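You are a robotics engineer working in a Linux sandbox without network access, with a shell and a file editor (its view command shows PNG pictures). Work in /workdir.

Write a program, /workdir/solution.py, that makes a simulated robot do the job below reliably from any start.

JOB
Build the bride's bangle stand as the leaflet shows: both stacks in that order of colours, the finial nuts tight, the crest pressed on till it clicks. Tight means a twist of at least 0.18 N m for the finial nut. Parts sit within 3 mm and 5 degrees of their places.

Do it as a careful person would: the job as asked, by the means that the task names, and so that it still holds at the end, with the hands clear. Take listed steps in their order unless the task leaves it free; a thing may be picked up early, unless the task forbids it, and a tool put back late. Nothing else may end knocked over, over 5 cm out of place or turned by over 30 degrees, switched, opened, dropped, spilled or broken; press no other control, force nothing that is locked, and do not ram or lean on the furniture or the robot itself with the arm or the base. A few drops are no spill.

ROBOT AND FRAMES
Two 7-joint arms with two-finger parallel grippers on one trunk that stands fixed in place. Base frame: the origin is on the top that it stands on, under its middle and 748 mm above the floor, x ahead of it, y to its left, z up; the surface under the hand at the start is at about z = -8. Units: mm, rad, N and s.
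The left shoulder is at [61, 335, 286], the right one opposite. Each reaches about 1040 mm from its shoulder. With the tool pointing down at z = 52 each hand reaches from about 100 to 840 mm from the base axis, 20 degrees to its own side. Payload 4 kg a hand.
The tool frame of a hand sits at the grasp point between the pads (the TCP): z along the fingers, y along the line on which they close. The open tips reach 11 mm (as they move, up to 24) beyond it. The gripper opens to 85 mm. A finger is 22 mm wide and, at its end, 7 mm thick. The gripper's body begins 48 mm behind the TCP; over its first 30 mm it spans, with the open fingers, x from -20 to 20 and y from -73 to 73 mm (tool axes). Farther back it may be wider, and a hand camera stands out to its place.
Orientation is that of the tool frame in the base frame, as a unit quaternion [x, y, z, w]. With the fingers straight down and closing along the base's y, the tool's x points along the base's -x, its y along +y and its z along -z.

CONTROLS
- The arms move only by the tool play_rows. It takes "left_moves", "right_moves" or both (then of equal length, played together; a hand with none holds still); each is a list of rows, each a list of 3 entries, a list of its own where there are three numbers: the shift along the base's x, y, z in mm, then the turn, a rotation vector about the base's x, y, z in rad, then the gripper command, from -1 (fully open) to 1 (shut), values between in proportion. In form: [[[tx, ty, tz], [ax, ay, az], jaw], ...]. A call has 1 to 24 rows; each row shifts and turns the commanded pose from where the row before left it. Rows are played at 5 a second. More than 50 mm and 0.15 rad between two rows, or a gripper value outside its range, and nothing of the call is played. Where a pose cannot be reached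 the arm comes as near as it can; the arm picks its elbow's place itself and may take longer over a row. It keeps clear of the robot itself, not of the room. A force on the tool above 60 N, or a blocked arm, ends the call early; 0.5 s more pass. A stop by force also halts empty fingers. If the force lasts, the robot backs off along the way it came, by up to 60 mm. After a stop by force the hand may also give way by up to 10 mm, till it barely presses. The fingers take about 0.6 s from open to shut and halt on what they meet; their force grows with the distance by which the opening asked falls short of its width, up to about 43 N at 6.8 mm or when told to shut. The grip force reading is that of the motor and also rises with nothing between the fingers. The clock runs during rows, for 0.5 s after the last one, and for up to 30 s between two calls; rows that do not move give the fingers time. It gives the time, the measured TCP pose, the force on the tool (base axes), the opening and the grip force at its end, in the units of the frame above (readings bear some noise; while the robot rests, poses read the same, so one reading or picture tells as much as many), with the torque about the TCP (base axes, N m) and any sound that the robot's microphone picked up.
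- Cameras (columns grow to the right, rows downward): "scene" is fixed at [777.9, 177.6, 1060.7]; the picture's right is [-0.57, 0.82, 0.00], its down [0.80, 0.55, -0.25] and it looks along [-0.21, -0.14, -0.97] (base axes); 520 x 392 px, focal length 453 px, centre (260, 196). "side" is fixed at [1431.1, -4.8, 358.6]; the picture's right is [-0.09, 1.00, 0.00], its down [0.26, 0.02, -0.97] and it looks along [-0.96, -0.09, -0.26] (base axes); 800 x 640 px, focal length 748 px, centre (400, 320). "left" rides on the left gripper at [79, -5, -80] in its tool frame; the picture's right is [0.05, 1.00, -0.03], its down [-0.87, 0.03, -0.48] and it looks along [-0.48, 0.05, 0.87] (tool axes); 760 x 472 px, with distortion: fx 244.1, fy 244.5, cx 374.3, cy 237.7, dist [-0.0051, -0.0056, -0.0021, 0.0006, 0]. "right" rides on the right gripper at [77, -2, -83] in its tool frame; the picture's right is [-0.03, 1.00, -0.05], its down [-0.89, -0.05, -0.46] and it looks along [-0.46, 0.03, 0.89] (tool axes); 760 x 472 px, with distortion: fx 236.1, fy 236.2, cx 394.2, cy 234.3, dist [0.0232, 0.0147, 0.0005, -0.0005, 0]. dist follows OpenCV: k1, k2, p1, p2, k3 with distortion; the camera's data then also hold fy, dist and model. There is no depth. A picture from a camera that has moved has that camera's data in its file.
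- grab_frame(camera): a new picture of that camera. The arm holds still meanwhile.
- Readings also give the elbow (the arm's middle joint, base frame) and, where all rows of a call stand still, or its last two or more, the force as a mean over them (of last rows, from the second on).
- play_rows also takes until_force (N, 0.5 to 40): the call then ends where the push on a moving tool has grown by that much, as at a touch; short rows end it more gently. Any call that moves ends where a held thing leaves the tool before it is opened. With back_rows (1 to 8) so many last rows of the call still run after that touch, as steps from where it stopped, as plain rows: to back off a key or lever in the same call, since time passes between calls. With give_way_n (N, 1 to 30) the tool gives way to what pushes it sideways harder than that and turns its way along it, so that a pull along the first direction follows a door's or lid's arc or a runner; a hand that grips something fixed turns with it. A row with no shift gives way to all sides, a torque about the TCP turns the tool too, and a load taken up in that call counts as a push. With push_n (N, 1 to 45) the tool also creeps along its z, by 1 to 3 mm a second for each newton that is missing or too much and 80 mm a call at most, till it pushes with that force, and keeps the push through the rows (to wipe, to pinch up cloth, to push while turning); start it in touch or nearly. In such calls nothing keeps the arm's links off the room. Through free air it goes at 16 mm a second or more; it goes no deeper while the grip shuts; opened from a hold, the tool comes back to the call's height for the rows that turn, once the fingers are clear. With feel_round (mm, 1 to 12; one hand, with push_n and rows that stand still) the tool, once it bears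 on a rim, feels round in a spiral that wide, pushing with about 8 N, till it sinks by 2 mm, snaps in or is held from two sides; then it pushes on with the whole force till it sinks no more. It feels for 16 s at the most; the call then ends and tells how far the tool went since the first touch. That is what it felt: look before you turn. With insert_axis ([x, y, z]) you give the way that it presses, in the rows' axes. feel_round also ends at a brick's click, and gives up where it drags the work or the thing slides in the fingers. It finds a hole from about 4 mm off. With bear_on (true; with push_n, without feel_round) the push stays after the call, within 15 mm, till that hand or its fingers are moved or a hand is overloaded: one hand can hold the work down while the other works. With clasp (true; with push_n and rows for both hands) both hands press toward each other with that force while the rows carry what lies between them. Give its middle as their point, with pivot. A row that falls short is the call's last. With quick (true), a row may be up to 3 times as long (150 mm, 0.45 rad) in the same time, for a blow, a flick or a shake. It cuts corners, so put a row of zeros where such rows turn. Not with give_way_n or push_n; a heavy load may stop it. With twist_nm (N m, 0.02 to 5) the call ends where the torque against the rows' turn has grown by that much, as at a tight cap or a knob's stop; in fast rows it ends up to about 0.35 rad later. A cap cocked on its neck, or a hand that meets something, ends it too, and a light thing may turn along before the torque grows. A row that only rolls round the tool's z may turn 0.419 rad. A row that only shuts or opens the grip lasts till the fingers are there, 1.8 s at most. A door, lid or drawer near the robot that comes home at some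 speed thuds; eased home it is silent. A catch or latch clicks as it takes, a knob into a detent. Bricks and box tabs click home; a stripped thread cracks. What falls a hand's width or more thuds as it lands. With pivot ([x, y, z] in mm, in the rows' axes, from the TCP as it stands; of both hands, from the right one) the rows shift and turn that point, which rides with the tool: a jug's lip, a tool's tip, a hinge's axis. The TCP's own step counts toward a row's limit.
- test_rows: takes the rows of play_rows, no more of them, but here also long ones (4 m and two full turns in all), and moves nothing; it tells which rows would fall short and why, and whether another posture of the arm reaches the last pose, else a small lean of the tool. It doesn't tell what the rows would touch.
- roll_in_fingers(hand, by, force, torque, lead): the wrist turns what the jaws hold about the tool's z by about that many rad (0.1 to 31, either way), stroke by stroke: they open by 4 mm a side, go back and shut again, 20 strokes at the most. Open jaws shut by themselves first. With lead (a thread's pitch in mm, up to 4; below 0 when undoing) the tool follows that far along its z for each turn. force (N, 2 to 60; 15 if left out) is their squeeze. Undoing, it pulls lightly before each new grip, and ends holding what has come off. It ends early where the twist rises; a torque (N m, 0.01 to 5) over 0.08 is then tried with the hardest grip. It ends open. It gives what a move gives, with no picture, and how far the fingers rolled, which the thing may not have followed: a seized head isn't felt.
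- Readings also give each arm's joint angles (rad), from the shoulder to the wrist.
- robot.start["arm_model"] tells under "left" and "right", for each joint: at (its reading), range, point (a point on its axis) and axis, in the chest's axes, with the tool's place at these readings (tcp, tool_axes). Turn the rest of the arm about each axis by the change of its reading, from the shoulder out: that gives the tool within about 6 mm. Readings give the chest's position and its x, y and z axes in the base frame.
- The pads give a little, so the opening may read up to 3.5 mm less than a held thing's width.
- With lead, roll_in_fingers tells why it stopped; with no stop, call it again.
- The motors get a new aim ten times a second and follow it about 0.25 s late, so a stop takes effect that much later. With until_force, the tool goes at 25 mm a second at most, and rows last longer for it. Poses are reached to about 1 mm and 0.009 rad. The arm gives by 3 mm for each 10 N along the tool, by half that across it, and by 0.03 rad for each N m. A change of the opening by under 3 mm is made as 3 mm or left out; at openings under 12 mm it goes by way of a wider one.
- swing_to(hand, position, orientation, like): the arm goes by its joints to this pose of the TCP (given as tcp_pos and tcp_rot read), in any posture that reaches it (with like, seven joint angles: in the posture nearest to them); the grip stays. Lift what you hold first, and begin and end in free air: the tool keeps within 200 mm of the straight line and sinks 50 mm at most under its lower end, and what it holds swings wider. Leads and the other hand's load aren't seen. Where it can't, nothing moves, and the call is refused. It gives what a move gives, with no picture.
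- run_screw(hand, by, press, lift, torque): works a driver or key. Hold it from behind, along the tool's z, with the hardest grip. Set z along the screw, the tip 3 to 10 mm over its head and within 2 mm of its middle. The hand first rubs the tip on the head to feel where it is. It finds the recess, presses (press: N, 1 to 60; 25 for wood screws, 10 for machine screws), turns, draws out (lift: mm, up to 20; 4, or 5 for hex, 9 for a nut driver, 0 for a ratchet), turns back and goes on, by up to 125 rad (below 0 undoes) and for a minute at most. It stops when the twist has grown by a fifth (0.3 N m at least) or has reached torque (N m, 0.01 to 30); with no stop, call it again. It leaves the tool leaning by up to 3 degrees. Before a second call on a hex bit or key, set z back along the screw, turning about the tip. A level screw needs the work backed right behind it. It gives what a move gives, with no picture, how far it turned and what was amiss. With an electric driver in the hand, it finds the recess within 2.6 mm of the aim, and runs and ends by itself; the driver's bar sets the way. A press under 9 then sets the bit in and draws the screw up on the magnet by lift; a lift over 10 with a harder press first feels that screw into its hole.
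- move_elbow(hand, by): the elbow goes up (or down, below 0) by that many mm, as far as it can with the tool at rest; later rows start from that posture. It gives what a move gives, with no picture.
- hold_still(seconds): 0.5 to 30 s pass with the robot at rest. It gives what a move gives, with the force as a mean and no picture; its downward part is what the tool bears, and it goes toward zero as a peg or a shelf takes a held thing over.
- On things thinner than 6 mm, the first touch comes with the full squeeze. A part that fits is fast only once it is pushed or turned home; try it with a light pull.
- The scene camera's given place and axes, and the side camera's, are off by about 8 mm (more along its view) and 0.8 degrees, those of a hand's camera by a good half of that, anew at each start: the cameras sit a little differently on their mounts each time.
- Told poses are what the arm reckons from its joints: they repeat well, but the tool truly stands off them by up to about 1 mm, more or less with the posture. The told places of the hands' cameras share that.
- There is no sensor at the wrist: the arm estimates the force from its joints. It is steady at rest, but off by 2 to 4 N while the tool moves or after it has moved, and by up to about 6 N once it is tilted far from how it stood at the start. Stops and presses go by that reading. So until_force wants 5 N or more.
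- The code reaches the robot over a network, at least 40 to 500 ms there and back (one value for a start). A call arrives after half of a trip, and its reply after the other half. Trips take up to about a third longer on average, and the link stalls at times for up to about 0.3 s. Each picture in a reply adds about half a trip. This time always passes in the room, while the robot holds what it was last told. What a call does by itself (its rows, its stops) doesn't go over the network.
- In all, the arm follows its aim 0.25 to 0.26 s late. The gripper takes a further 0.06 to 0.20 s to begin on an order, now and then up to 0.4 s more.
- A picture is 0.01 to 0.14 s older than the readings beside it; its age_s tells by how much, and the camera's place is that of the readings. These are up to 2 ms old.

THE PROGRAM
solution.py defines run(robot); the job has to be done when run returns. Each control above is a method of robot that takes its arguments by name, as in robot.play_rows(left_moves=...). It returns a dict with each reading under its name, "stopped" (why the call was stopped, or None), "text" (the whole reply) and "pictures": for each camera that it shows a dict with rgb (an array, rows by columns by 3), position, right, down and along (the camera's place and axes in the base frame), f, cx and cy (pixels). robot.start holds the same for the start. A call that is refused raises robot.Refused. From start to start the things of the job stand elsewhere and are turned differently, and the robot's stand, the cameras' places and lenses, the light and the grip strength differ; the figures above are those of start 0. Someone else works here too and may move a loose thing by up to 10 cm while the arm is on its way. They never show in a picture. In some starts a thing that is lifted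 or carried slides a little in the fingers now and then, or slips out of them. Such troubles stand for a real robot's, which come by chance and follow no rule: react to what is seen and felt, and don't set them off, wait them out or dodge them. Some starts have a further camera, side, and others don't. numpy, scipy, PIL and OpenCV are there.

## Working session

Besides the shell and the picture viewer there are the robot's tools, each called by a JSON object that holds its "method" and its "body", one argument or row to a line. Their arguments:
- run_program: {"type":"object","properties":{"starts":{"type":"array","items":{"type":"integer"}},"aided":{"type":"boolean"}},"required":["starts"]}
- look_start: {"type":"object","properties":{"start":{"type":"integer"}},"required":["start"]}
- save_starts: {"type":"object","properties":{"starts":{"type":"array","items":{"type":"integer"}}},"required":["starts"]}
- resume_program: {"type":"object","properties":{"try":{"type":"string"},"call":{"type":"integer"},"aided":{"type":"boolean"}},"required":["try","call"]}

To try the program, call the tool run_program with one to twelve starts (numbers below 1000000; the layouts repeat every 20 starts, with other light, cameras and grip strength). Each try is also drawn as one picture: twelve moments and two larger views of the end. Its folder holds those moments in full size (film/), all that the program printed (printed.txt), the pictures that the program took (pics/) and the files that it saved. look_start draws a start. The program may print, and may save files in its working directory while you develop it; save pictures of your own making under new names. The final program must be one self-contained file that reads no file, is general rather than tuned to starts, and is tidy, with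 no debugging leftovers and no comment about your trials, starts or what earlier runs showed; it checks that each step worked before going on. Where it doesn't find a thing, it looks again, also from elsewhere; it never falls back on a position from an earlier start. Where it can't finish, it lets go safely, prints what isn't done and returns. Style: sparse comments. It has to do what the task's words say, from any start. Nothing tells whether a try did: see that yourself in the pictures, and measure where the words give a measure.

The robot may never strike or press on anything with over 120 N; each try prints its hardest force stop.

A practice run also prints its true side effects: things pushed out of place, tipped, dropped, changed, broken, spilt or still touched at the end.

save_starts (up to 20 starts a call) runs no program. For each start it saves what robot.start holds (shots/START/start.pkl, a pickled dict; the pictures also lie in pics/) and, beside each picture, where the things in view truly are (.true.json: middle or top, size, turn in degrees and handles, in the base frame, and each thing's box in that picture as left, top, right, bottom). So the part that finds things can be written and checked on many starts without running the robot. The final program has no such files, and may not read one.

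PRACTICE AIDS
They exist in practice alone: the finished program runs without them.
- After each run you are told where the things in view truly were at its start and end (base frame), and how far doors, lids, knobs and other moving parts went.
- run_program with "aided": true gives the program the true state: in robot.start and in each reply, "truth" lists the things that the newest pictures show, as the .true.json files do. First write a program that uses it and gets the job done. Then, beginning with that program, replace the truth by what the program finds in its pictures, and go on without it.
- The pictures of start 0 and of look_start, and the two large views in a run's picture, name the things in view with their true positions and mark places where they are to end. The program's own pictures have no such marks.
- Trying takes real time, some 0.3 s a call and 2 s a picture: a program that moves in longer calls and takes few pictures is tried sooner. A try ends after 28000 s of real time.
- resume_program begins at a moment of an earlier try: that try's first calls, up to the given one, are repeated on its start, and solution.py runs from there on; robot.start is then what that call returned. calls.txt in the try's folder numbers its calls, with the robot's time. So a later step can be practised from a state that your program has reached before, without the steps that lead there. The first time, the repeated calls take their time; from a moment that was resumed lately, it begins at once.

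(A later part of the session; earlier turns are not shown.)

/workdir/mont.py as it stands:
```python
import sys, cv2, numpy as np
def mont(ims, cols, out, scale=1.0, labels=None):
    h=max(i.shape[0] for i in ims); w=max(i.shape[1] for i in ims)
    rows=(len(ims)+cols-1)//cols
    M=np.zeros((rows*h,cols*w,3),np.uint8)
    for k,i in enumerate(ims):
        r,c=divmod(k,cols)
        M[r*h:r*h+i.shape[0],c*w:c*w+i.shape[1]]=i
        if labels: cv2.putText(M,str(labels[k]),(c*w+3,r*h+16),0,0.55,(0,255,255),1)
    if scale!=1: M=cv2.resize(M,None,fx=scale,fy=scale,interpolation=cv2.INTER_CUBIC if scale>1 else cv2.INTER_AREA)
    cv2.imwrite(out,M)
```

{"method": "run_program", "body": {
  "starts": [0,4,12,17]
}}

```text
start 0: the program ran to its end; ended at 50 s after 51 calls; force stops 0; side effects: bangle stand leaflet is still touched; picture: runs/003_start0/film.png
truly, at the start (base frame, mm): bangle stand base middle [459.0, -46.0, 59.0], turned 20.0 degrees; velvet roll middle [709.0, -377.0, 47.0], turned -59.0 degrees; bridal kada middle [376.0, 204.0, 9.0], turned 74.0 degrees; bridal bangle middle [261.0, 343.0, 8.0], turned -10.0 degrees; bridal bangle middle [648.0, -68.0, 6.0], turned 150.0 degrees; bridal bangle middle [295.0, 115.0, 7.0], turned -7.0 degrees; bridal bangle middle [753.0, -297.0, 7.0], turned 137.0 degrees; bridal kada middle [736.0, -104.0, 8.0], turned -168.0 degrees; velvet roll middle [204.0, -20.0, 16.0], turned 128.0 degrees; bridal kada middle [713.0, -207.0, 8.0], turned 39.0 degrees; bridal bangle middle [624.0, -155.0, 7.0], turned -74.0 degrees; bridal bangle middle [259.0, 199.0, 7.0], turned 61.0 degrees; bridal bangle middle [796.0, -165.0, 6.0], turned -178.0 degrees; bridal bangle middle [317.0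, 258.0, 8.0], turned 165.0 degrees; bridal kada middle [177.0, 247.0, 9.0], turned 47.0 degrees; cross bar middle [139.0, 132.0, 14.0], turned 132.0 degrees
truly, at the end (base frame, mm): bangle stand base middle [459.0, -46.0, 59.0], turned 20.0 degrees; velvet roll middle [709.0, -377.0, 47.0], turned -59.0 degrees; bridal kada middle [376.0, 204.0, 9.0], turned 74.0 degrees; bridal bangle middle [261.0, 343.0, 8.0], turned -10.0 degrees; bridal bangle middle [648.0, -68.0, 6.0], turned 150.0 degrees; bridal bangle middle [295.0, 115.0, 7.0], turned -7.0 degrees; bridal bangle middle [753.0, -297.0, 7.0], turned 137.0 degrees; bridal kada middle [736.0, -104.0, 8.0], turned -168.0 degrees; velvet roll middle [207.0, -22.0, 16.0], turned 131.0 degrees; bridal kada middle [713.0, -207.0, 8.0], turned 39.0 degrees; bridal bangle middle [624.0, -155.0, 7.0], turned -74.0 degrees; bridal bangle middle [259.0, 199.0, 7.0], turned 61.0 degrees; bridal bangle middle [796.0, -165.0, 6.0], turned -178.0 degrees; bridal bangle middle [317.0, 259.0, 8.0], turned 165.0 degrees; bridal kada middle [178.0, 247.0, 9.0], turned 47.0 degrees; cross bar middle [139.0, 132.0, 14.0], turned 132.0 degrees
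, 1.641, 1.031, 2.051, 3.061] [0.6, 2.5, -2.2] 85.1
right 29.4 None [133.1 108.9 -39.6] [ 24.68 -16.49  64.13] [-0.012, 1.485, -2.292, 1.189, 1.585, 1.808, 3.063] [0.4, -0.6, -0.6] 85.1
right 30.4 None [132.8 109.4 -39.5] [ 24.67 -16.61  64.13] [-0.012, 1.485, -2.292, 1.192, 1.587, 1.808, 3.061] [0.8, -0.7, -0.6] 85.1
right 31.4 None [132.8 109.4 -39.5] [ 24.67 -16.61  64.13] [-0.012, 1.485, -2.292, 1.192, 1.587, 1.808, 3.061] [0.9, -0.6, -0.7] 85.1
right 32.4 None [133.1 107.6 -37.7] [ 24.69 -16.75  64.18] [-0.007, 1.491, -2.313, 1.192, 1.604, 1.824, 3.061] [1.2, 0.4, -0.5] 85.1
right 33.4 None [133.4 106.4 -36.8] [ 24.55 -16.74  64.13] [0.0, 1.496, -2.332, 1.192, 1.623, 1.84, 3.061] [-0.8, 0.2, -0.6] 85.1
right 34.5 None [133.5 107.3 -37.5] [ 24.55 -16.74  64.13] [0.003, 1.496, -2.33, 1.187, 1.623, 1.838, 3.063] [-1.3, 0.2, -1.0] 85.1
right 35.5 None [131.5 110.1 -39. ] [ 24.69 -16.5   64.29] [-0.002, 1.491, -2.309, 1.187, 1.602, 1.82, 3.063] [-0.8, -0.1, -1.7] 85.1
right 36.5 None [131.6 108.8 -40.1] [ 24.82 -16.5   64.18] [-0.01, 1.485, -2.29, 1.187, 1.587, 1.806, 3.063] [-1.5, 0.1, -2.5] 85.1
right 37.5 None [132.4 108.8 -40.3] [ 24.8  -16.37  64.13] [-0.01, 1.485, -2.288, 1.185, 1.587, 1.806, 3.065] [-1.4, 0.1, -2.2] 85.1
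right 38.5 None [133.3 106.6 -36.1] [ 24.56 -16.98  64.02] [0.005, 1.501, -2.347, 1.19, 1.635, 1.848, 3.061] [-0.7, 0.3, -2.3] 85.1
right 39.5 None [133.3 107.4 -36.4] [ 24.56 -16.86  64.03] [0.007, 1.501, -2.347, 1.19, 1.637, 1.85, 3.061] [-0.7, 0.2, -2.3] 85.1
right 40.5 None [133.4 108.1 -36.3] [ 24.56 -16.86  64.03] [0.007, 1.501, -2.347, 1.19, 1.637, 1.85, 3.061] [-0.7, 0.3, -2.4] 85.1
right 41.5 None [131.5 110.  -38.7] [ 24.69 -16.62  64.29] [-0.005, 1.491, -2.306, 1.194, 1.599, 1.819, 3.06] [-0.6, 1.8, -2.6] 85.1
right 42.5 None [132.  109.7 -40. ] [ 24.94 -16.5   64.18] [-0.016, 1.484, -2.281, 1.192, 1.576, 1.801, 3.06] [-0.2, 0.6, -1.0] 85.1
right 43.9 None [131.9 109.8 -40.1] [ 24.81 -16.5   64.28] [-0.017, 1.484, -2.281, 1.194, 1.576, 1.801, 3.06] [0.2, 0.7, -1.0] 64.4
right 45.8 None [132.  109.4 -40.2] [ 24.69 -16.5   64.29] [-0.017, 1.484, -2.281, 1.196, 1.576, 1.799, 3.061] [0.2, 0.7, -0.8] 42.5
right 47.5 None [131.9 109.5 -40.2] [ 24.69 -16.74  64.28] [-0.017, 1.484, -2.281, 1.197, 1.578, 1.799, 3.06] [0.5, 0.3, -1.0] 21.1
right 49.2 None [131.5 110.1 -39.6] [ 25.18 -16.75  64.3 ] [-0.019, 1.485, -2.285, 1.199, 1.574, 1.796, 3.061] [1.0, 0.2, -0.5] 0.0
2 /workdir/runs/003_start0 1799082932.303952 61.80851459503174

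start 4: the program ran to its end; ended at 45 s after 51 calls; force stops 0; side effects: none; picture: runs/003_start4/film.png
truly, at the start (base frame, mm): bangle stand base middle [445.0, 27.0, 58.0], turned -4.0 degrees; velvet roll middle [357.0, -348.0, 46.0], turned 52.0 degrees; bridal kada middle [459.0, -339.0, 8.0], turned 141.0 degrees; bridal bangle middle [619.0, 221.0, 7.0], turned 108.0 degrees; bridal bangle middle [447.0, -232.0, 6.0], turned -84.0 degrees; bridal bangle middle [579.0, -373.0, 6.0], turned 98.0 degrees; bridal bangle middle [513.0, 328.0, 7.0], turned -89.0 degrees; bridal kada middle [521.0, -303.0, 8.0], turned 146.0 degrees; velvet roll middle [376.0, 93.0, 31.0], turned 168.0 degrees; bridal kada middle [685.0, 355.0, 5.0], turned -60.0 degrees; bridal bangle middle [466.0, 164.0, 7.0], turned -172.0 degrees; bridal bangle middle [527.0, -203.0, 6.0], turned -141.0 degrees; bridal bangle middle [456.0, 257.0, 7.0], turned -176.0 degrees; bridal bangle middle [601.0, 123.0, 7.0], turned -73.0 degrees; bridal kada middle [476.0, -414.0, 8.0], turned -65.0 degrees; cross bar middle [390.0, 315.0, 13.0], turned -91.0 degrees
truly, at the end (base frame, mm): bangle stand base middle [445.0, 27.0, 58.0], turned -4.0 degrees; velvet roll middle [357.0, -348.0, 46.0], turned 52.0 degrees; bridal kada middle [459.0, -339.0, 8.0], turned 141.0 degrees; bridal bangle middle [619.0, 221.0, 7.0], turned 108.0 degrees; bridal bangle middle [447.0, -232.0, 6.0], turned -84.0 degrees; bridal bangle middle [579.0, -373.0, 6.0], turned 98.0 degrees; bridal bangle middle [513.0, 328.0, 7.0], turned -89.0 degrees; bridal kada middle [521.0, -303.0, 8.0], turned 146.0 degrees; velvet roll middle [376.0, 93.0, 31.0], turned 168.0 degrees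; bridal kada middle [685.0, 355.0, 5.0], turned -60.0 degrees; bridal bangle middle [466.0, 164.0, 7.0], turned -172.0 degrees; bridal bangle middle [527.0, -203.0, 6.0], turned -141.0 degrees; bridal bangle middle [456.0, 257.0, 7.0], turned -176.0 degrees; bridal bangle middle [601.0, 123.0, 7.0], turned -73.0 degrees; bridal kada middle [476.0, -414.0, 8.0], turned -65.0 degrees; cross bar middle [390.0, 315.0, 13.0], turned -91.0 degrees
 64.43] [-0.778, 1.463, -2.532, 1.639, 1.033, 2.053, 3.06] [1.2, 0.1, 0.0] 85.3
right 26.1 None [132.6 108.7 -40.4] [ 25.06 -16.5   64.17] [0.021, 1.522, -2.381, 1.192, 1.662, 1.873, 3.063] [-1.8, -0.1, -0.8] 85.3
right 27.0 None [132.3 108.6 -40.9] [ 24.94 -16.38  64.18] [0.019, 1.522, -2.379, 1.196, 1.662, 1.873, 3.06] [-1.2, -0.4, -0.9] 85.3
right 27.9 None [132.3 108.6 -40.8] [ 25.06 -16.5   64.17] [0.019, 1.522, -2.379, 1.196, 1.662, 1.873, 3.06] [-1.2, -0.3, -1.0] 85.3
right 28.7 None [132.2 108.4 -41. ] [ 24.94 -16.38  64.18] [0.012, 1.515, -2.36, 1.196, 1.646, 1.857, 3.06] [-1.4, 0.5, -1.1] 85.3
right 29.6 None [132.5 109.  -41. ] [ 24.94 -16.38  64.18] [0.005, 1.506, -2.335, 1.19, 1.625, 1.84, 3.061] [-1.2, 0.1, -1.6] 85.3
right 30.5 None [132.  108.6 -41.1] [ 24.94 -16.38  64.18] [0.003, 1.506, -2.335, 1.192, 1.625, 1.84, 3.061] [-1.1, 0.0, -1.5] 85.3
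right 31.3 None [132.7 108.6 -41.1] [ 25.06 -16.5   64.17] [-0.002, 1.497, -2.314, 1.187, 1.609, 1.824, 3.065] [-2.2, 0.4, -1.7] 85.3
right 33.0 None [132.2 109.3 -40.7] [ 24.94 -16.5   64.18] [-0.01, 1.487, -2.29, 1.183, 1.587, 1.805, 3.065] [-1.5, 0.5, -1.5] 85.3
right 33.9 None [132.6 109.6 -40.8] [ 24.94 -16.5   64.18] [-0.01, 1.487, -2.29, 1.183, 1.587, 1.805, 3.065] [-1.4, 0.5, -1.3] 85.3
right 35.5 None [132.3 108.8 -40.5] [ 24.79 -16.49  64.12] [0.002, 1.503, -2.328, 1.19, 1.62, 1.834, 3.061] [0.4, 0.1, -2.1] 85.3
right 36.4 None [132.4 109.2 -40.8] [ 24.94 -16.38  64.18] [0.002, 1.503, -2.328, 1.19, 1.62, 1.834, 3.061] [0.3, 0.2, -2.1] 85.3
right 37.3 None [132.7 109.5 -40.7] [ 24.94 -16.38  64.18] [0.002, 1.503, -2.328, 1.19, 1.62, 1.834, 3.061] [0.4, 0.2, -2.1] 85.3
right 38.1 None [133.  109.8 -40.7] [ 24.94 -16.38  64.18] [0.002, 1.503, -2.328, 1.19, 1.62, 1.834, 3.061] [0.3, 0.1, -2.0] 85.3
right 39.0 None [132.5 108.7 -40.4] [ 25.06 -16.5   64.17] [-0.009, 1.496, -2.309, 1.196, 1.6, 1.82, 3.06] [1.2, 0.5, -3.6] 85.3
right 40.1 None [132.5 108.7 -40.5] [ 25.06 -16.5   64.17] [-0.009, 1.496, -2.311, 1.194, 1.6, 1.82, 3.06] [1.2, 0.5, -3.6] 64.0
right 41.4 None [132.5 108.7 -40.4] [ 25.06 -16.5   64.17] [-0.009, 1.496, -2.311, 1.194, 1.6, 1.82, 3.06] [1.2, 0.4, -3.6] 42.1
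right 43.0 None [132.5 108.7 -40.5] [ 25.06 -16.5   64.17] [-0.009, 1.496, -2.311, 1.194, 1.6, 1.82, 3.06] [1.1, 0.3, -3.5] 21.3
right 44.4 None [132.5 108.7 -40.5] [ 25.06 -16.5   64.17] [-0.009, 1.496, -2.311, 1.194, 1.6, 1.82, 3.06] [1.2, 0.5, -3.7] 0.0
2 /workdir/runs/003_start4 1799082938.3320732 40.99555063247681

start 12: the program ran to its end; ended at 39 s after 51 calls; force stops 0; side effects: none; picture: runs/003_start12/film.png
truly, at the start (base frame, mm): bangle stand base middle [462.0, 79.0, 62.0], turned 140.0 degrees; velvet roll middle [78.0, -116.0, 50.0], turned 147.0 degrees; bridal kada middle [124.0, -204.0, 11.0], turned -153.0 degrees; bridal bangle middle [290.0, -249.0, 10.0], turned 140.0 degrees; bridal bangle middle [688.0, 193.0, 9.0], turned 14.0 degrees; bridal bangle middle [198.0, -287.0, 9.0], turned 29.0 degrees; bridal bangle middle [204.0, -150.0, 10.0], turned -10.0 degrees; bridal kada middle [247.0, -71.0, 11.0], turned -8.0 degrees; velvet roll middle [568.0, 168.0, 50.0], turned 23.0 degrees; bridal kada middle [851.0, 123.0, 11.0], turned -127.0 degrees; bridal bangle middle [782.0, 74.0, 10.0], turned -135.0 degrees; bridal bangle middle [789.0, 182.0, 9.0], turned -48.0 degrees; bridal bangle middle [628.0, 97.0, 9.0], turned 11.0 degrees; bridal bangle middle [697.0, 37.0, 10.0], turned -137.0 degrees; bridal kada middle [336.0, -195.0, 11.0], turned 145.0 degrees; cross bar middle [692.0, 261.0, 15.0], turned -150.0 degrees
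truly, at the end (base frame, mm): bangle stand base middle [462.0, 79.0, 62.0], turned 140.0 degrees; velvet roll middle [78.0, -116.0, 50.0], turned 147.0 degrees; bridal kada middle [124.0, -204.0, 11.0], turned -153.0 degrees; bridal bangle middle [290.0, -249.0, 10.0], turned 140.0 degrees; bridal bangle middle [688.0, 193.0, 9.0], turned 14.0 degrees; bridal bangle middle [198.0, -287.0, 9.0], turned 29.0 degrees; bridal bangle middle [204.0, -150.0, 10.0], turned -10.0 degrees; bridal kada middle [247.0, -71.0, 11.0], turned -8.0 degrees; velvet roll middle [568.0, 168.0, 50.0], turned 23.0 degrees; bridal kada middle [851.0, 123.0, 11.0], turned -127.0 degrees; bridal bangle middle [782.0, 74.0, 10.0], turned -135.0 degrees; bridal bangle middle [789.0, 182.0, 9.0], turned -48.0 degrees; bridal bangle middle [628.0, 97.0, 9.0], turned 11.0 degrees; bridal bangle middle [697.0, 37.0, 10.0], turned -137.0 degrees; bridal kada middle [336.0, -195.0, 11.0], turned 145.0 degrees; cross bar middle [692.0, 261.0, 15.0], turned -150.0 degrees
0.78, 1.464, -2.532, 1.642, 1.03, 2.051, 3.058] [1.3, 1.8, -0.2] 85.2
right 22.1 None [132.2 109.1 -41.6] [ 25.05 -16.25  64.28] [-0.012, 1.489, -2.29, 1.19, 1.583, 1.808, 3.063] [-0.6, 0.1, 1.1] 85.2
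right 22.9 None [132.  108.9 -41.9] [ 24.94 -16.38  64.18] [-0.014, 1.489, -2.29, 1.194, 1.583, 1.806, 3.061] [-0.7, 0.2, 1.1] 85.2
right 23.7 None [132.  108.9 -41.8] [ 24.94 -16.38  64.18] [-0.014, 1.489, -2.29, 1.192, 1.583, 1.806, 3.061] [-0.6, 0.3, 0.7] 85.2
right 24.7 None [131.7 108.6 -41.8] [ 24.94 -16.38  64.18] [-0.014, 1.489, -2.29, 1.192, 1.583, 1.806, 3.061] [-0.7, 0.1, 0.9] 85.2
right 25.5 None [131.3 109.  -41.9] [ 25.05 -16.25  64.28] [0.003, 1.504, -2.33, 1.192, 1.62, 1.836, 3.06] [0.2, 0.4, 0.2] 85.2
right 26.3 None [131.9 108.8 -41.5] [ 24.94 -16.38  64.18] [0.003, 1.503, -2.328, 1.189, 1.62, 1.834, 3.063] [-0.4, 0.9, -0.3] 85.2
right 27.1 None [131.7 108.4 -41.5] [ 24.92 -16.37  64.12] [0.003, 1.503, -2.328, 1.189, 1.62, 1.834, 3.063] [-0.6, 0.9, -0.2] 85.2
right 28.6 None [132.1 109.1 -41.3] [ 25.06 -16.26  64.18] [-0.005, 1.491, -2.3, 1.182, 1.595, 1.815, 3.067] [-0.2, 0.1, -0.9] 85.2
right 29.4 None [132.3 109.4 -41.1] [ 24.94 -16.38  64.18] [-0.005, 1.491, -2.3, 1.183, 1.595, 1.815, 3.065] [-0.1, -0.1, -0.6] 85.2
right 30.9 None [132.  108.6 -40.7] [ 24.94 -16.38  64.18] [-0.002, 1.497, -2.314, 1.189, 1.607, 1.826, 3.063] [-0.1, 1.6, -0.4] 85.2
right 31.7 None [132.2 109.2 -41.4] [ 25.06 -16.26  64.18] [0.007, 1.508, -2.337, 1.189, 1.627, 1.841, 3.063] [0.6, 0.8, 0.2] 85.2
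right 32.5 None [132.6 109.4 -41. ] [ 24.92 -16.37  64.12] [0.007, 1.506, -2.337, 1.189, 1.627, 1.841, 3.063] [0.5, 0.6, 0.1] 85.2
right 33.3 None [132.  109.  -40.9] [ 24.94 -16.5   64.18] [-0.005, 1.497, -2.316, 1.194, 1.606, 1.826, 3.06] [0.9, 0.8, -0.8] 85.2
right 34.1 None [132.4 109.2 -41.1] [ 24.92 -16.37  64.12] [-0.016, 1.485, -2.286, 1.192, 1.58, 1.805, 3.061] [1.0, 1.9, 0.3] 85.2
right 35.3 None [132.4 109.3 -41. ] [ 24.92 -16.37  64.12] [-0.016, 1.487, -2.286, 1.192, 1.58, 1.805, 3.061] [1.0, 1.9, 0.3] 63.9
right 36.4 None [132.4 109.3 -41. ] [ 24.92 -16.37  64.12] [-0.016, 1.487, -2.286, 1.192, 1.58, 1.805, 3.061] [1.1, 1.9, 0.2] 42.3
right 37.7 None [132.4 109.3 -41. ] [ 24.92 -16.37  64.12] [-0.016, 1.487, -2.286, 1.192, 1.58, 1.805, 3.061] [1.0, 1.7, 0.3] 21.3
right 39.0 None [132.4 109.3 -41. ] [ 24.92 -16.37  64.12] [-0.016, 1.487, -2.286, 1.192, 1.58, 1.805, 3.061] [1.0, 1.8, 0.1] 0.0
2 /workdir/runs/003_start12 1799082937.930709 39.69869637489319

start 17: the program ran to its end; ended at 45 s after 51 calls; force stops 0; side effects: none; picture: runs/003_start17/film.png
truly, at the start (base frame, mm): bangle stand base middle [434.0, -170.0, 61.0], turned 73.0 degrees; velvet roll middle [263.0, -515.0, 48.0], turned 30.0 degrees; bridal kada middle [454.0, -467.0, 8.0], turned 15.0 degrees; bridal bangle middle [479.0, -364.0, 6.0], turned -120.0 degrees; bridal bangle middle [550.0, -319.0, -2.0], turned -75.0 degrees; bridal bangle middle [647.0, 216.0, 6.0], turned -47.0 degrees; bridal bangle middle [374.0, -538.0, 6.0], turned -125.0 degrees; bridal kada middle [533.0, -474.0, 8.0], turned -77.0 degrees; velvet roll middle [416.0, 45.0, 49.0], turned -143.0 degrees; bridal kada middle [517.0, 89.0, 8.0], turned -100.0 degrees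; bridal bangle middle [480.0, 20.0, 7.0], turned -15.0 degrees; bridal bangle middle [481.0, -562.0, 6.0], turned 30.0 degrees; bridal bangle middle [604.0, 84.0, 6.0], turned -73.0 degrees; bridal bangle middle [585.0, 13.0, 7.0], turned -117.0 degrees; bridal kada middle [522.0, 202.0, 8.0], turned 30.0 degrees; cross bar middle [433.0, 224.0, 13.0], turned -119.0 degrees
truly, at the end (base frame, mm): bangle stand base middle [434.0, -170.0, 61.0], turned 73.0 degrees; velvet roll middle [263.0, -515.0, 48.0], turned 30.0 degrees; bridal kada middle [454.0, -467.0, 8.0], turned 15.0 degrees; bridal bangle middle [479.0, -364.0, 6.0], turned -120.0 degrees; bridal bangle middle [550.0, -319.0, -2.0], turned -75.0 degrees; bridal bangle middle [647.0, 216.0, 6.0], turned -47.0 degrees; bridal bangle middle [374.0, -538.0, 6.0], turned -125.0 degrees; bridal kada middle [533.0, -474.0, 8.0], turned -77.0 degrees; velvet roll middle [416.0, 45.0, 49.0], turned -143.0 degrees; bridal kada middle [517.0, 89.0, 8.0], turned -100.0 degrees; bridal bangle middle [480.0, 20.0, 7.0], turned -15.0 degrees; bridal bangle middle [481.0, -562.0, 6.0], turned 30.0 degrees; bridal bangle middle [604.0, 84.0, 6.0], turned -73.0 degrees; bridal bangle middle [585.0, 13.0, 7.0], turned -117.0 degrees; bridal kada middle [522.0, 202.0, 8.0], turned 30.0 degrees; cross bar middle [433.0, 224.0, 13.0], turned -119.0 degrees
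199, 1.698, 0.318, 1.566, 0.557] [0.4, 0.1, 0.4] 85.1
right 27.6 None [-0.2 -3.8 -2.4] [  -0.35   -0.88 -174.95] [0.918, 0.382, 0.576, 1.463, -0.201, 1.365, -0.244] [0.9, -0.9, 0.7] 85.1
right 29.1 None [-1.5 -2.8 -3.8] [  -0.35   -0.88 -174.95] [0.922, 0.382, 0.576, 1.466, -0.201, 1.361, -0.248] [1.0, -0.7, 1.5] 85.1
right 29.9 None [-1.4 -2.8 -3.7] [  -0.35   -0.88 -174.95] [0.922, 0.382, 0.576, 1.466, -0.201, 1.361, -0.248] [0.9, -0.7, 1.6] 85.1
right 30.8 None [-0.7 -3.2 -3.2] [  -0.35   -0.88 -174.95] [0.918, 0.384, 0.574, 1.463, -0.202, 1.363, -0.246] [0.1, -1.0, 1.4] 85.1
right 31.6 None [-1.1 -3.5 -3.3] [  -0.35   -0.88 -174.95] [0.918, 0.386, 0.576, 1.463, -0.202, 1.363, -0.246] [0.1, -1.1, 1.4] 85.1
right 32.4 None [-1.6 -2.8 -3.5] [  -0.35   -0.88 -174.95] [0.92, 0.386, 0.574, 1.461, -0.202, 1.363, -0.248] [0.4, -1.1, 1.5] 85.1
right 33.3 None [-1.  -2.9 -3. ] [  -0.35   -0.88 -174.95] [0.918, 0.387, 0.574, 1.457, -0.202, 1.365, -0.248] [0.5, -1.3, 1.0] 85.1
right 34.1 None [-1.3 -3.2 -3.1] [  -0.35   -0.88 -174.95] [0.918, 0.387, 0.574, 1.459, -0.202, 1.365, -0.248] [0.5, -1.3, 1.0] 85.1
right 34.9 None [-1.  -2.9 -3. ] [  -0.35   -0.88 -174.95] [0.918, 0.387, 0.574, 1.459, -0.202, 1.365, -0.248] [0.6, -1.3, 1.1] 85.1
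right 35.7 None [-0.7 -2.6 -3. ] [  -0.35   -0.88 -174.95] [0.918, 0.387, 0.574, 1.459, -0.202, 1.365, -0.248] [0.4, -1.3, 1.1] 85.1
right 36.5 None [-1.4 -3.4 -3.1] [  -0.35   -0.88 -174.95] [0.918, 0.384, 0.574, 1.464, -0.201, 1.363, -0.248] [1.3, -0.9, 0.9] 85.1
right 37.3 None [-0.8 -2.8 -3.3] [  -0.35   -0.88 -174.95] [0.918, 0.386, 0.574, 1.463, -0.201, 1.363, -0.248] [1.3, -0.9, 1.0] 85.1
right 38.1 None [-0.5 -2.5 -3.3] [  -0.35   -0.88 -174.95] [0.918, 0.386, 0.574, 1.463, -0.201, 1.363, -0.248] [1.3, -0.9, 1.0] 85.1
right 38.9 None [-1.3 -3.1 -3.4] [  -0.35   -0.88 -174.95] [0.92, 0.382, 0.574, 1.468, -0.201, 1.361, -0.248] [1.1, 0.0, 0.9] 85.1
right 40.3 None [-1.3 -3.1 -3.4] [  -0.35   -0.88 -174.95] [0.92, 0.382, 0.574, 1.468, -0.201, 1.361, -0.248] [1.0, 0.0, 0.9] 64.1
right 41.7 None [-1.3 -3.1 -3.5] [  -0.35   -0.88 -174.95] [0.92, 0.382, 0.574, 1.468, -0.201, 1.361, -0.248] [1.1, 0.0, 0.9] 41.9
right 43.0 None [-1.4 -3.1 -3.5] [  -0.35   -0.88 -174.95] [0.92, 0.382, 0.574, 1.468, -0.201, 1.361, -0.248] [1.0, 0.0, 0.9] 21.2
right 44.4 None [-1.4 -3.1 -3.5] [  -0.35   -0.88 -174.95] [0.92, 0.382, 0.574, 1.468, -0.201, 1.361, -0.248] [1.1, 0.0, 0.9] 0.0
2 /workdir/runs/003_start17 1799082936.811619 41.53376817703247
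```

```bash
cd /workdir; ls runs; cat runs/*_start12/printed.txt | cut -c1-170
```

```text
002_start0
003_start0
003_start12
003_start17
003_start4
left 1.8 None [-0.3 -0.3 -0.2] [0. 0. 0.] [-0.15, 0.288, -0.565, 1.559, 0.157, 1.34, 2.709] [-0.5, 2.5, 0.7] 85.2
right 1.8 None [-0.7 -0.5  0. ] [0. 0. 0.] [-0.386, 0.272, -0.663, 1.593, 0.171, 1.333, 2.841] [0.7, 0.9, -1.0] 85.2
left 4.9 None [-0.2 -0.2 -0.8] [-0.16 -0.16 14.79] [-0.405, 1.136, -2.098, 1.555, 1.087, 2.049, 3.065] [-1.0, -1.2, 1.0] 85.2
right 4.9 None [-0.2  0.  -0.3] [-0.16 -0.    8.03] [-0.197, 0.239, -0.412, 1.599, 0.099, 1.326, 1.484] [0.7, 0.8, -0.9] 85.2
left 5.9 None [-1.9 -0.8 -0.8] [ -0.26  -0.13 104.29] [-0.403, 1.134, -2.098, 1.559, 1.084, 2.049, 3.067] [-1.0, 0.0, 0.7] 85.2
right 5.9 None [-0.2  0.5  0.3] [-0.    0.13 90.16] [-0.18, 0.237, -0.391, 1.597, 0.093, 1.328, 1.351] [-0.3, -0.4, -0.3] 85.2
left 7.0 None [-3.1 -1.2 -2.1] [ -0.37   0.02 164.29] [-0.403, 1.134, -2.098, 1.564, 1.082, 2.046, 3.063] [-0.7, 0.3, 0.7] 85.2
right 7.0 None [0.  0.1 0.2] [  0.08   0.13 142.46] [-0.166, 0.236, -0.368, 1.597, 0.087, 1.328, 1.225] [0.5, -0.8, -0.1] 85.2
left 9.7 None [-2.9 -1.3 -2.3] [-77.43  -0.3  144.8 ] [-0.562, 0.845, -1.862, 1.81, 1.285, 1.529, 2.039] [-1.8, 0.6, -0.2] 85.2
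right 9.7 None [ 0.3  0.  -0.6] [-66.93  -0.07 125.91] [-0.243, 0.093, -0.496, 1.857, 0.232, 0.737, 2.112] [-0.6, 1.7, 0.1] 85.2
left 12.5 None [-2.3 -1.5 -1.4] [ 36.01  42.64 154.62] [-0.667, 0.923, -1.805, 1.56, 0.586, 1.641, 1.461] [1.0, -1.1, 1.6] 85.2
right 12.5 None [0.5 0.  0.1] [ 31.34  37.13 133.83] [-0.084, 0.382, -0.635, 1.48, 0.332, 1.684, 2.786] [0.8, -0.5, 0.4] 85.2
left 15.6 None [-2.1 -2.6 -1.9] [ -0.13 -77.2  144.91] [-0.202, 0.553, -1.267, 1.607, 0.749, 1.826, 0.728] [-1.9, -1.7, 1.7] 85.2
right 15.6 None [ 0.   0.2 -0.8] [  0.08 -67.19 125.96] [-1.065, 1.201, -2.171, 1.74, 0.754, 1.639, 3.061] [1.6, 0.9, -0.7] 85.2
left 17.1 None [-109.   -35.     4.2] [  3.29 -63.16 117.47] [-0.176, 0.607, -1.143, 1.482, 0.813, 1.833, 0.599] [-1.4, -0.7, 1.2] 85.2
right 17.1 None [-115.7   37.4    6.3] [  1.98 -51.96  95.9 ] [-0.752, 1.464, -2.513, 1.613, 1.052, 2.051, 3.06] [0.1, -0.5, -1.2] 85.2
left 18.1 None [ 91.5 -35.3  -4.2] [ 57.52 -23.42  85.86] [-0.239, 0.572, -1.154, 1.499, 0.693, 1.819, 0.541] [0.6, 0.6, 0.8] 85.2
right 18.1 None [108.5  38.3  -3.3] [ 53.84 -30.    56.52] [-0.749, 1.456, -2.508, 1.62, 1.037, 2.056, 3.056] [1.5, 0.4, 0.1] 85.2
left 19.3 None [ 160.  -258.2  -56.4] [ 21.62 -20.71  94.42] [-0.374, 0.482, -1.211, 1.616, 0.717, 1.754, 0.564] [-0.4, 0.2, 1.6] 85.2
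right 19.3 None [183.5 229.9 -61.1] [ 24.96 -16.64  64.49] [-0.78, 1.464, -2.532, 1.642, 1.03, 2.051, 3.058] [1.3, 1.8, -0.2] 85.2
right 22.1 None [132.2 109.1 -41.6] [ 25.05 -16.25  64.28] [-0.012, 1.489, -2.29, 1.19, 1.583, 1.808, 3.063] [-0.6, 0.1, 1.1] 85.2
right 22.9 None [132.  108.9 -41.9] [ 24.94 -16.38  64.18] [-0.014, 1.489, -2.29, 1.194, 1.583, 1.806, 3.061] [-0.7, 0.2, 1.1] 85.2
right 23.7 None [132.  108.9 -41.8] [ 24.94 -16.38  64.18] [-0.014, 1.489, -2.29, 1.192, 1.583, 1.806, 3.061] [-0.6, 0.3, 0.7] 85.2
right 24.7 None [131.7 108.6 -41.8] [ 24.94 -16.38  64.18] [-0.014, 1.489, -2.29, 1.192, 1.583, 1.806, 3.061] [-0.7, 0.1, 0.9] 85.2
right 25.5 None [131.3 109.  -41.9] [ 25.05 -16.25  64.28] [0.003, 1.504, -2.33, 1.192, 1.62, 1.836, 3.06] [0.2, 0.4, 0.2] 85.2
right 26.3 None [131.9 108.8 -41.5] [ 24.94 -16.38  64.18] [0.003, 1.503, -2.328, 1.189, 1.62, 1.834, 3.063] [-0.4, 0.9, -0.3] 85.2
right 27.1 None [131.7 108.4 -41.5] [ 24.92 -16.37  64.12] [0.003, 1.503, -2.328, 1.189, 1.62, 1.834, 3.063] [-0.6, 0.9, -0.2] 85.2
right 28.6 None [132.1 109.1 -41.3] [ 25.06 -16.26  64.18] [-0.005, 1.491, -2.3, 1.182, 1.595, 1.815, 3.067] [-0.2, 0.1, -0.9] 85.2
right 29.4 None [132.3 109.4 -41.1] [ 24.94 -16.38  64.18] [-0.005, 1.491, -2.3, 1.183, 1.595, 1.815, 3.065] [-0.1, -0.1, -0.6] 85.2
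right 30.9 None [132.  108.6 -40.7] [ 24.94 -16.38  64.18] [-0.002, 1.497, -2.314, 1.189, 1.607, 1.826, 3.063] [-0.1, 1.6, -0.4] 85.2
right 31.7 None [132.2 109.2 -41.4] [ 25.06 -16.26  64.18] [0.007, 1.508, -2.337, 1.189, 1.627, 1.841, 3.063] [0.6, 0.8, 0.2] 85.2
right 32.5 None [132.6 109.4 -41. ] [ 24.92 -16.37  64.12] [0.007, 1.506, -2.337, 1.189, 1.627, 1.841, 3.063] [0.5, 0.6, 0.1] 85.2
right 33.3 None [132.  109.  -40.9] [ 24.94 -16.5   64.18] [-0.005, 1.497, -2.316, 1.194, 1.606, 1.826, 3.06] [0.9, 0.8, -0.8] 85.2
right 34.1 None [132.4 109.2 -41.1] [ 24.92 -16.37  64.12] [-0.016, 1.485, -2.286, 1.192, 1.58, 1.805, 3.061] [1.0, 1.9, 0.3] 85.2
right 35.3 None [132.4 109.3 -41. ] [ 24.92 -16.37  64.12] [-0.016, 1.487, -2.286, 1.192, 1.58, 1.805, 3.061] [1.0, 1.9, 0.3] 63.9
right 36.4 None [132.4 109.3 -41. ] [ 24.92 -16.37  64.12] [-0.016, 1.487, -2.286, 1.192, 1.58, 1.805, 3.061] [1.1, 1.9, 0.2] 42.3
right 37.7 None [132.4 109.3 -41. ] [ 24.92 -16.37  64.12] [-0.016, 1.487, -2.286, 1.192, 1.58, 1.805, 3.061] [1.0, 1.7, 0.3] 21.3
right 39.0 None [132.4 109.3 -41. ] [ 24.92 -16.37  64.12] [-0.016, 1.487, -2.286, 1.192, 1.58, 1.805, 3.061] [1.0, 1.8, 0.1] 0.0
2 /workdir/runs/003_start12 1799082937.930709 39.69869637489319
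```

```bash
cd /workdir; mkdir -p src; cat > src/a_geom.py <<'E'
"""Builds the bangle stand: rolls, two stacks of bangles, cross bar, finial nuts and crest."""
import itertools
from dataclasses import dataclass, field

import cv2
import numpy as np
from scipy import ndimage
from scipy.optimize import least_squares
from scipy.spatial.transform import Rotation

HANDS = ("left", "right")
EX, EY, EZ = np.eye(3)
DOWN = np.diag([-1.0, 1.0, -1.0])


class Trouble(Exception):
    """A step did not work."""


# ---------------------------------------------------------------- geometry

def norm(v):
    return np.linalg.norm(v, axis=-1)


def unit(v):
    v = np.asarray(v, float)
    return v / np.maximum(norm(v), 1e-9)[..., None]


def turn(axis, degrees):
    return Rotation.from_rotvec(unit(axis) * np.radians(degrees)).as_matrix()


def rotvec(R):
    return Rotation.from_matrix(R).as_rotvec()


def rotmat(w):
    return Rotation.from_rotvec(w).as_matrix()


def angle(a, b):
    return np.degrees(np.arccos(np.clip(np.sum(unit(a) * unit(b), -1), -1, 1)))


def turn_onto(a, b):
    """The smallest rotation that takes direction a to direction b."""
    axis = np.cross(unit(a), unit(b))
    if norm(axis) < 1e-8:
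        axis = np.cross(a, [0.6, 0.7, 0.3])
    return turn(axis, angle(a, b))


def pose(p=(0, 0, 0), R=None):
    T = np.eye(4)
    T[:3, 3] = p
    if R is not None:
        T[:3, :3] = R
    return T


def frame(p, z, x):
    z = unit(z)
    y = unit(np.cross(z, x))
    return pose(p, np.column_stack([np.cross(y, z), y, z]))


def inv(T):
    return pose(-T[:3, :3].T @ T[:3, 3], T[:3, :3].T)


def apply(T, points):
    return np.asarray(points, float) @ T[:3, :3].T + T[:3, 3]


def shifted(T, by):
    return pose(by) @ T


def blend(A, B, t):
    w = rotvec(B[:3, :3] @ A[:3, :3].T)
    return pose(A[:3, 3] + t * (B[:3, 3] - A[:3, 3]), rotmat(t * w) @ A[:3, :3])


def gap(A, B):
    """Distance (mm) and angle (degrees) between two poses."""
    return norm(A[:3, 3] - B[:3, 3]), np.degrees(norm(rotvec(B[:3, :3] @ A[:3, :3].T)))


def circle(n):
    a = (np.arange(n) + 0.5) * 2 * np.pi / n
    return np.column_stack([np.cos(a), np.sin(a), np.zeros(n)])


E
cat > src/b_kin.py <<'E'
# ---------------------------------------------------------------- kinematics

class Chain:
    """Kinematics of one arm; all methods take batches."""

    def __init__(self, model, chest):
        self.limits = np.array(model["range"])
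        self.points = apply(chest, model["point"])
        self.axes = unit(np.array(model["axis"]) @ chest[:3, :3].T)
        self.tool = chest @ frame(model["tcp"], *np.array(model["tool_axes"])[[2, 0]])
        points, axes, tool = self.forward(-np.array([model["at"]]))
        self.points, self.axes, self.tool = points[0], axes[0], tool[0]
        self.signs = np.sign(self.axes[:, 1] + self.axes[:, 2])
        z = self.points[:, 2]
        self.shoulder = np.append(self.points[0, :2], z[1])
        self.lengths = z[3] - z[1], z[5] - z[3], self.tool[2, 3] - z[5]

    def forward(self, q):
        n = len(q)
        R, t = np.tile(np.eye(3), (n, 1, 1)), np.zeros((n, 3))
        points, axes = np.empty((n, 7, 3)), np.empty((n, 7, 3))
        for j in range(7):
            points[:, j], axes[:, j] = R @ self.points[j] + t, R @ self.axes[j]
            R = R @ rotmat(q[:, j, None] * self.axes[j])
            t = points[:, j] - R @ self.points[j]
        T = np.tile(np.eye(4), (n, 1, 1))
        T[:, :3, :3], T[:, :3, 3] = R, t
        return points, axes, T @ self.tool

    def settle(self, q, T, steps=6):
        """The postures near q that put the tool at T."""
        q = np.array(q, float)
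        for _ in range(steps):
            points, axes, now = self.forward(q)
            miss = np.concatenate([(T[..., :3, 3] - now[:, :3, 3]) / 300,
                                   rotvec(T[..., :3, :3] @ now[:, :3, :3].swapaxes(1, 2))], 1)
            J = np.concatenate([np.cross(axes, now[:, None, :3, 3] - points) / 300, axes], 2)
            step = J @ np.linalg.solve(J.swapaxes(1, 2) @ J + 1e-4 * np.eye(6), miss[..., None])
            q += np.clip(step[..., 0], -0.4, 0.4)
        return q

    def postures(self, T, swivels=(0, -20, 20, -40, 40, -60, 60, -80, 80)):
        """Rough postures (poses x choices x 7) over the elbow's swivel and both wrist bends."""
        upper, lower, tool = self.lengths
        n = len(T)
        swivel = np.radians(np.tile(swivels, n))
        T = np.repeat(T, len(swivels), 0)
        wrist = T[:, :3, 3] - tool * T[:, :3, 2] - self.shoulder
        d, u = norm(wrist), unit(wrist)
        q4 = np.arccos(np.clip((d * d - upper ** 2 - lower ** 2) / (2 * upper * lower), -1, 1))
        lean = np.arctan2(lower * np.sin(q4), upper + lower * np.cos(q4))[:, None]
        up = unit(EZ - u * u[:, 2:])
        out = np.cos(swivel)[:, None] * up + np.sin(swivel)[:, None] * np.cross(u, up)
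        e = np.cos(lean) * u + np.sin(lean) * out
        q1, q2 = np.arctan2(e[:, 1], e[:, 0]), np.arccos(np.clip(e[:, 2], -1, 1))
        back = np.sum(e[:, :2] * u[:, :2], 1) < 0
        q1, q2 = np.where(back, q1 - np.pi * np.sign(q1), q1), np.where(back, -q2, q2)
        R = Rotation.from_euler("ZY", np.column_stack([q1, q2]))
        bend = R.inv().apply(np.sin(lean) * u - np.cos(lean) * out)
        q3 = np.arctan2(bend[:, 1], bend[:, 0])
        R = R * Rotation.from_euler("ZY", np.column_stack([q3, q4]))
        W = R.inv().as_matrix() @ T[:, :3, :3] @ self.tool[:3, :3].T
        q = np.column_stack([q1, q2, q3, q4, np.arctan2(W[:, 1, 2], W[:, 0, 2]),
                             np.arccos(np.clip(W[:, 2, 2], -1, 1)), np.arctan2(W[:, 2, 1], -W[:, 2, 0])])
        flipped = q * [1, 1, 1, 1, 1, -1, 1] - np.pi * np.sign(q) * [0, 0, 0, 0, 1, 0, 1]
        return np.concatenate([q.reshape(n, -1, 7), flipped.reshape(n, -1, 7)], 1) * self.signs

    def margin(self, q):
        """Distance (rad) from the nearest joint limit or from the stretched elbow."""
        room = np.minimum(q - self.limits[:, 0], self.limits[:, 1] - q).min(-1)
        return np.minimum(room, q[..., 3] - 0.3)

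    def strain(self, q):
        """How awkward a posture is."""
        room = np.minimum(q - self.limits[:, 0], self.limits[:, 1] - q)
        return (6 * np.sum(np.maximum(0.55 - room, 0) ** 2, -1) + 0.25 * q[..., 2] ** 2
                + 4 * np.maximum(0.45 - abs(q[..., 5]), 0) + 3 * np.maximum(0.8 - q[..., 3], 0)
                + 0.05 * q[..., 4] ** 2 + 3 * np.maximum(0.2 - abs(q[..., 1]), 0))


E
cat > src/c_cam.py <<'E'
# ---------------------------------------------------------------- cameras

class View:
    """A picture with its camera; mount corrects the told place of the camera."""

    def __init__(self, picture, mount=None):
        self.rgb = np.ascontiguousarray(picture["rgb"], np.uint8)
        self.told = frame(picture["position"], picture["along"], picture["right"])
        self.f = np.array([picture["f"], picture.get("fy", picture["f"])])
        self.centre = np.array([picture["cx"], picture["cy"]]) - PIXEL_MIDDLE
        self.dist = np.array(picture.get("dist", np.zeros(5)), float)
        self.size = np.array(self.rgb.shape[1::-1])
        self.open = np.ones(self.rgb.shape[:2], np.uint8)
        self.remount(np.eye(4) if mount is None else mount)

    def remount(self, mount):
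        self.T = self.told @ mount
        self.eye = self.T[:3, 3]

    def project(self, points):
        c = (np.asarray(points, float) - self.eye) @ self.T[:3, :3]
        depth = np.maximum(c[..., 2], 1e-3)
        x, y = np.clip(c[..., 0] / depth, -20, 20), np.clip(c[..., 1] / depth, -20, 20)
        k1, k2, p1, p2, k3 = self.dist
        r2 = np.minimum(x * x + y * y, 4.5)
        k = 1 + r2 * (k1 + r2 * (k2 + r2 * k3))
        xy = np.stack([x * k + 2 * p1 * x * y + p2 * (r2 + 2 * x * x),
                       y * k + 2 * p2 * x * y + p1 * (r2 + 2 * y * y)], -1)
        return xy * self.f + self.centre

    def rays(self, pixels):
        xy = (np.asarray(pixels, float).reshape(-1, 1, 2) - self.centre) / self.f
        xy = cv2.undistortPointsIter(xy, np.eye(3), self.dist, None, None, (cv2.TERM_CRITERIA_COUNT, 20, 0))[:, 0]
        return unit(np.column_stack([xy, np.ones(len(xy))])) @ self.T[:3, :3].T

    def on_level(self, pixels, z):
        rays = self.rays(pixels)
        return self.eye + rays * (z - self.eye[2]) / rays[:, 2:]

    def sample(self, pixels, image=None):
        """Colours at a 2-D array of pixels, and whether each is in plain view."""
        pixels = pixels.astype(np.float32)
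        colours = cv2.remap(self.rgb if image is None else image, pixels, None, cv2.INTER_LINEAR,
                            borderMode=cv2.BORDER_REPLICATE)
        return colours, cv2.remap(self.open, pixels, None, cv2.INTER_NEAREST) > 0


PIXEL_MIDDLE = 0.5


def landmarks(view):
    """SIFT features of the view turned to look straight down: rays in camera axes, descriptors."""
    f, half = 300.0, 480
    u, v = np.meshgrid(*[(np.arange(2 * half) - half) / f] * 2)
    pixels = view.project(view.eye + np.stack([u, -v, -np.ones_like(u)], -1))
    image, seen = view.sample(pixels)
    seen &= norm((pixels - view.centre) / view.f) < 1.5
    grey = cv2.cvtColor(image, cv2.COLOR_RGB2GRAY)
    sift = cv2.SIFT_create(1200, contrastThreshold=0.02, enable_precise_upscale=True)
    keys, descriptors = sift.detectAndCompute(grey, cv2.erode(seen.astype(np.uint8), np.ones((13, 13))))
    if not keys:
        return np.zeros((0, 3)), np.zeros((0, 128), np.float32)
    small = np.array([k.size < 14 for k in keys])
    uv = (np.array([k.pt for k in keys]) - half) / f
    rays = unit(np.column_stack([uv[:, 0], -uv[:, 1], -np.ones(len(uv))]))
    return (rays @ view.T[:3, :3])[small], descriptors[small]


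def intersect(eyes, rays, track):
    """For each track, the point nearest to its rays."""
    P = np.eye(3) - rays[:, :, None] * rays[:, None]
    A, b = np.zeros((track.max() + 1, 3, 3)), np.zeros((track.max() + 1, 3, 1))
    np.add.at(A, track, P)
    np.add.at(b, track, P @ eyes[..., None])
    return np.linalg.solve(A + 1e-9 * np.eye(3), b)[..., 0]


E
cat > dev.py <<'E'
import glob, json, pickle, sys, os, time
import numpy as np, cv2
np.set_printoptions(precision=2,suppress=True,linewidth=200)
from mont import mont
for _f in sorted(glob.glob('/workdir/src/[a-y]_*.py')):
    exec(compile(open(_f).read(),_f,'exec'))
def pic(path):
    d=json.load(open(path[:-4]+'.json')); d['rgb']=cv2.imread(path)[...,::-1]; return d
def start(s): return pickle.load(open(f'/workdir/shots/{s}/start.pkl','rb'))
def truth(s):
    th={}
    for f in glob.glob(f'/workdir/shots/{s%20}/pics/*.true.json'):
        for t in json.load(open(f))['things']: th[(t['name'],tuple(t['centre']))]=t
    return list(th.values())
def bgr(a): return np.ascontiguousarray(np.clip(a,0,255).astype(np.uint8)[...,::-1])
E
cat > t2.py <<'E'
from dev import *
d=start(0)
for h in HANDS:
    c=Chain(d['arm_model'][h],pose(d['chest position']))
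    print(c.signs,c.lengths,c.shoulder); print(c.points.T); print(c.tool)
    log=[l for l in pickle.load(open('runs/003_start0/log.pkl','rb')) if 't' in l][:10]
    q=np.array([l[h+'_joint angles'] for l in log]); T=c.forward(q)[2]
    print((T[:,:3,3]-[l[h+'_tcp_pos'] for l in log]).T)
    Q=c.postures(T[:1])[0]; print(abs(c.forward(Q)[2]-T[0]).max((1,2))); Q2=c.settle(Q,T[0]); print(abs(c.forward(Q2)[2]-T[0]).max(), abs(Q2-Q).max())
E
python3 t2.py
```

```text
[-1.  1.  1.  1.  1.  1.  1.] (np.float64(420.7630816024305), np.float64(314.3583604083485), np.float64(309.5000414009164)) [ 60.  330.  285.7]
[[  60.     59.98   59.96   60.02   59.95   60.     59.94]
 [ 330.    335.35  341.78  335.38  328.98  328.84  328.66]
 [ 157.4   285.7   496.09  706.46  914.9  1020.82 1188.22]]
[[  -1.     -0.     -0.     59.96]
 [   0.     -1.      0.    328.65]
 [  -0.      0.      1.   1330.32]
 [   0.      0.      0.      1.  ]]
[[ 1.   -0.34  0.14  0.16  0.13  0.08  0.14  0.43  0.16  0.01]
 [ 0.21 -0.56 -0.56 -0.21  0.52 -0.57  0.12  0.32  0.36  0.02]
 [ 0.18  0.13 -0.06  0.16 -0.27  0.19 -0.29 -0.43 -0.12  0.03]]
[ 1.3  10.55  9.08 14.44 13.32 15.45 16.13 14.66 17.92  0.66 10.31  8.96 14.07 13.03 14.97 15.71 14.12 17.4 ]
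4.547473508864641e-13 0.048006761107747487
[ 1.  1. -1.  1. -1.  1. -1.] (np.float64(420.83654769326546), np.float64(314.41036800562085), np.float64(309.5001876037371)) [  60.  -330.   285.7]
[[  60.     60.01   59.92   59.84   59.89   59.92   59.93]
 [-330.   -335.36 -341.72 -335.4  -329.01 -328.9  -328.65]
 [ 157.4   285.7   496.11  706.54  915.04 1020.95 1188.35]]
[[  -1.     -0.     -0.     59.97]
 [   0.     -1.     -0.   -328.57]
 [  -0.     -0.      1.   1330.45]
 [   0.      0.      0.      1.  ]]
[[-0.6  -0.49 -0.65  0.42 -0.16  0.13 -0.14 -0.17  0.23  0.08]
 [ 0.36 -0.78  0.12  0.22  0.14 -0.32 -0.13  0.02  0.41  0.27]
 [-0.24 -0.62 -0.44  0.24  0.1  -0.25  0.27 -0.17  0.85 -0.61]]
[ 1.27 10.07 11.22 14.19 15.13 16.53 16.56 17.65 16.4   0.51 10.   10.85 13.91 14.59 16.08 15.91 17.07 15.68]
4.547473508864641e-13 0.0492225001313773
```

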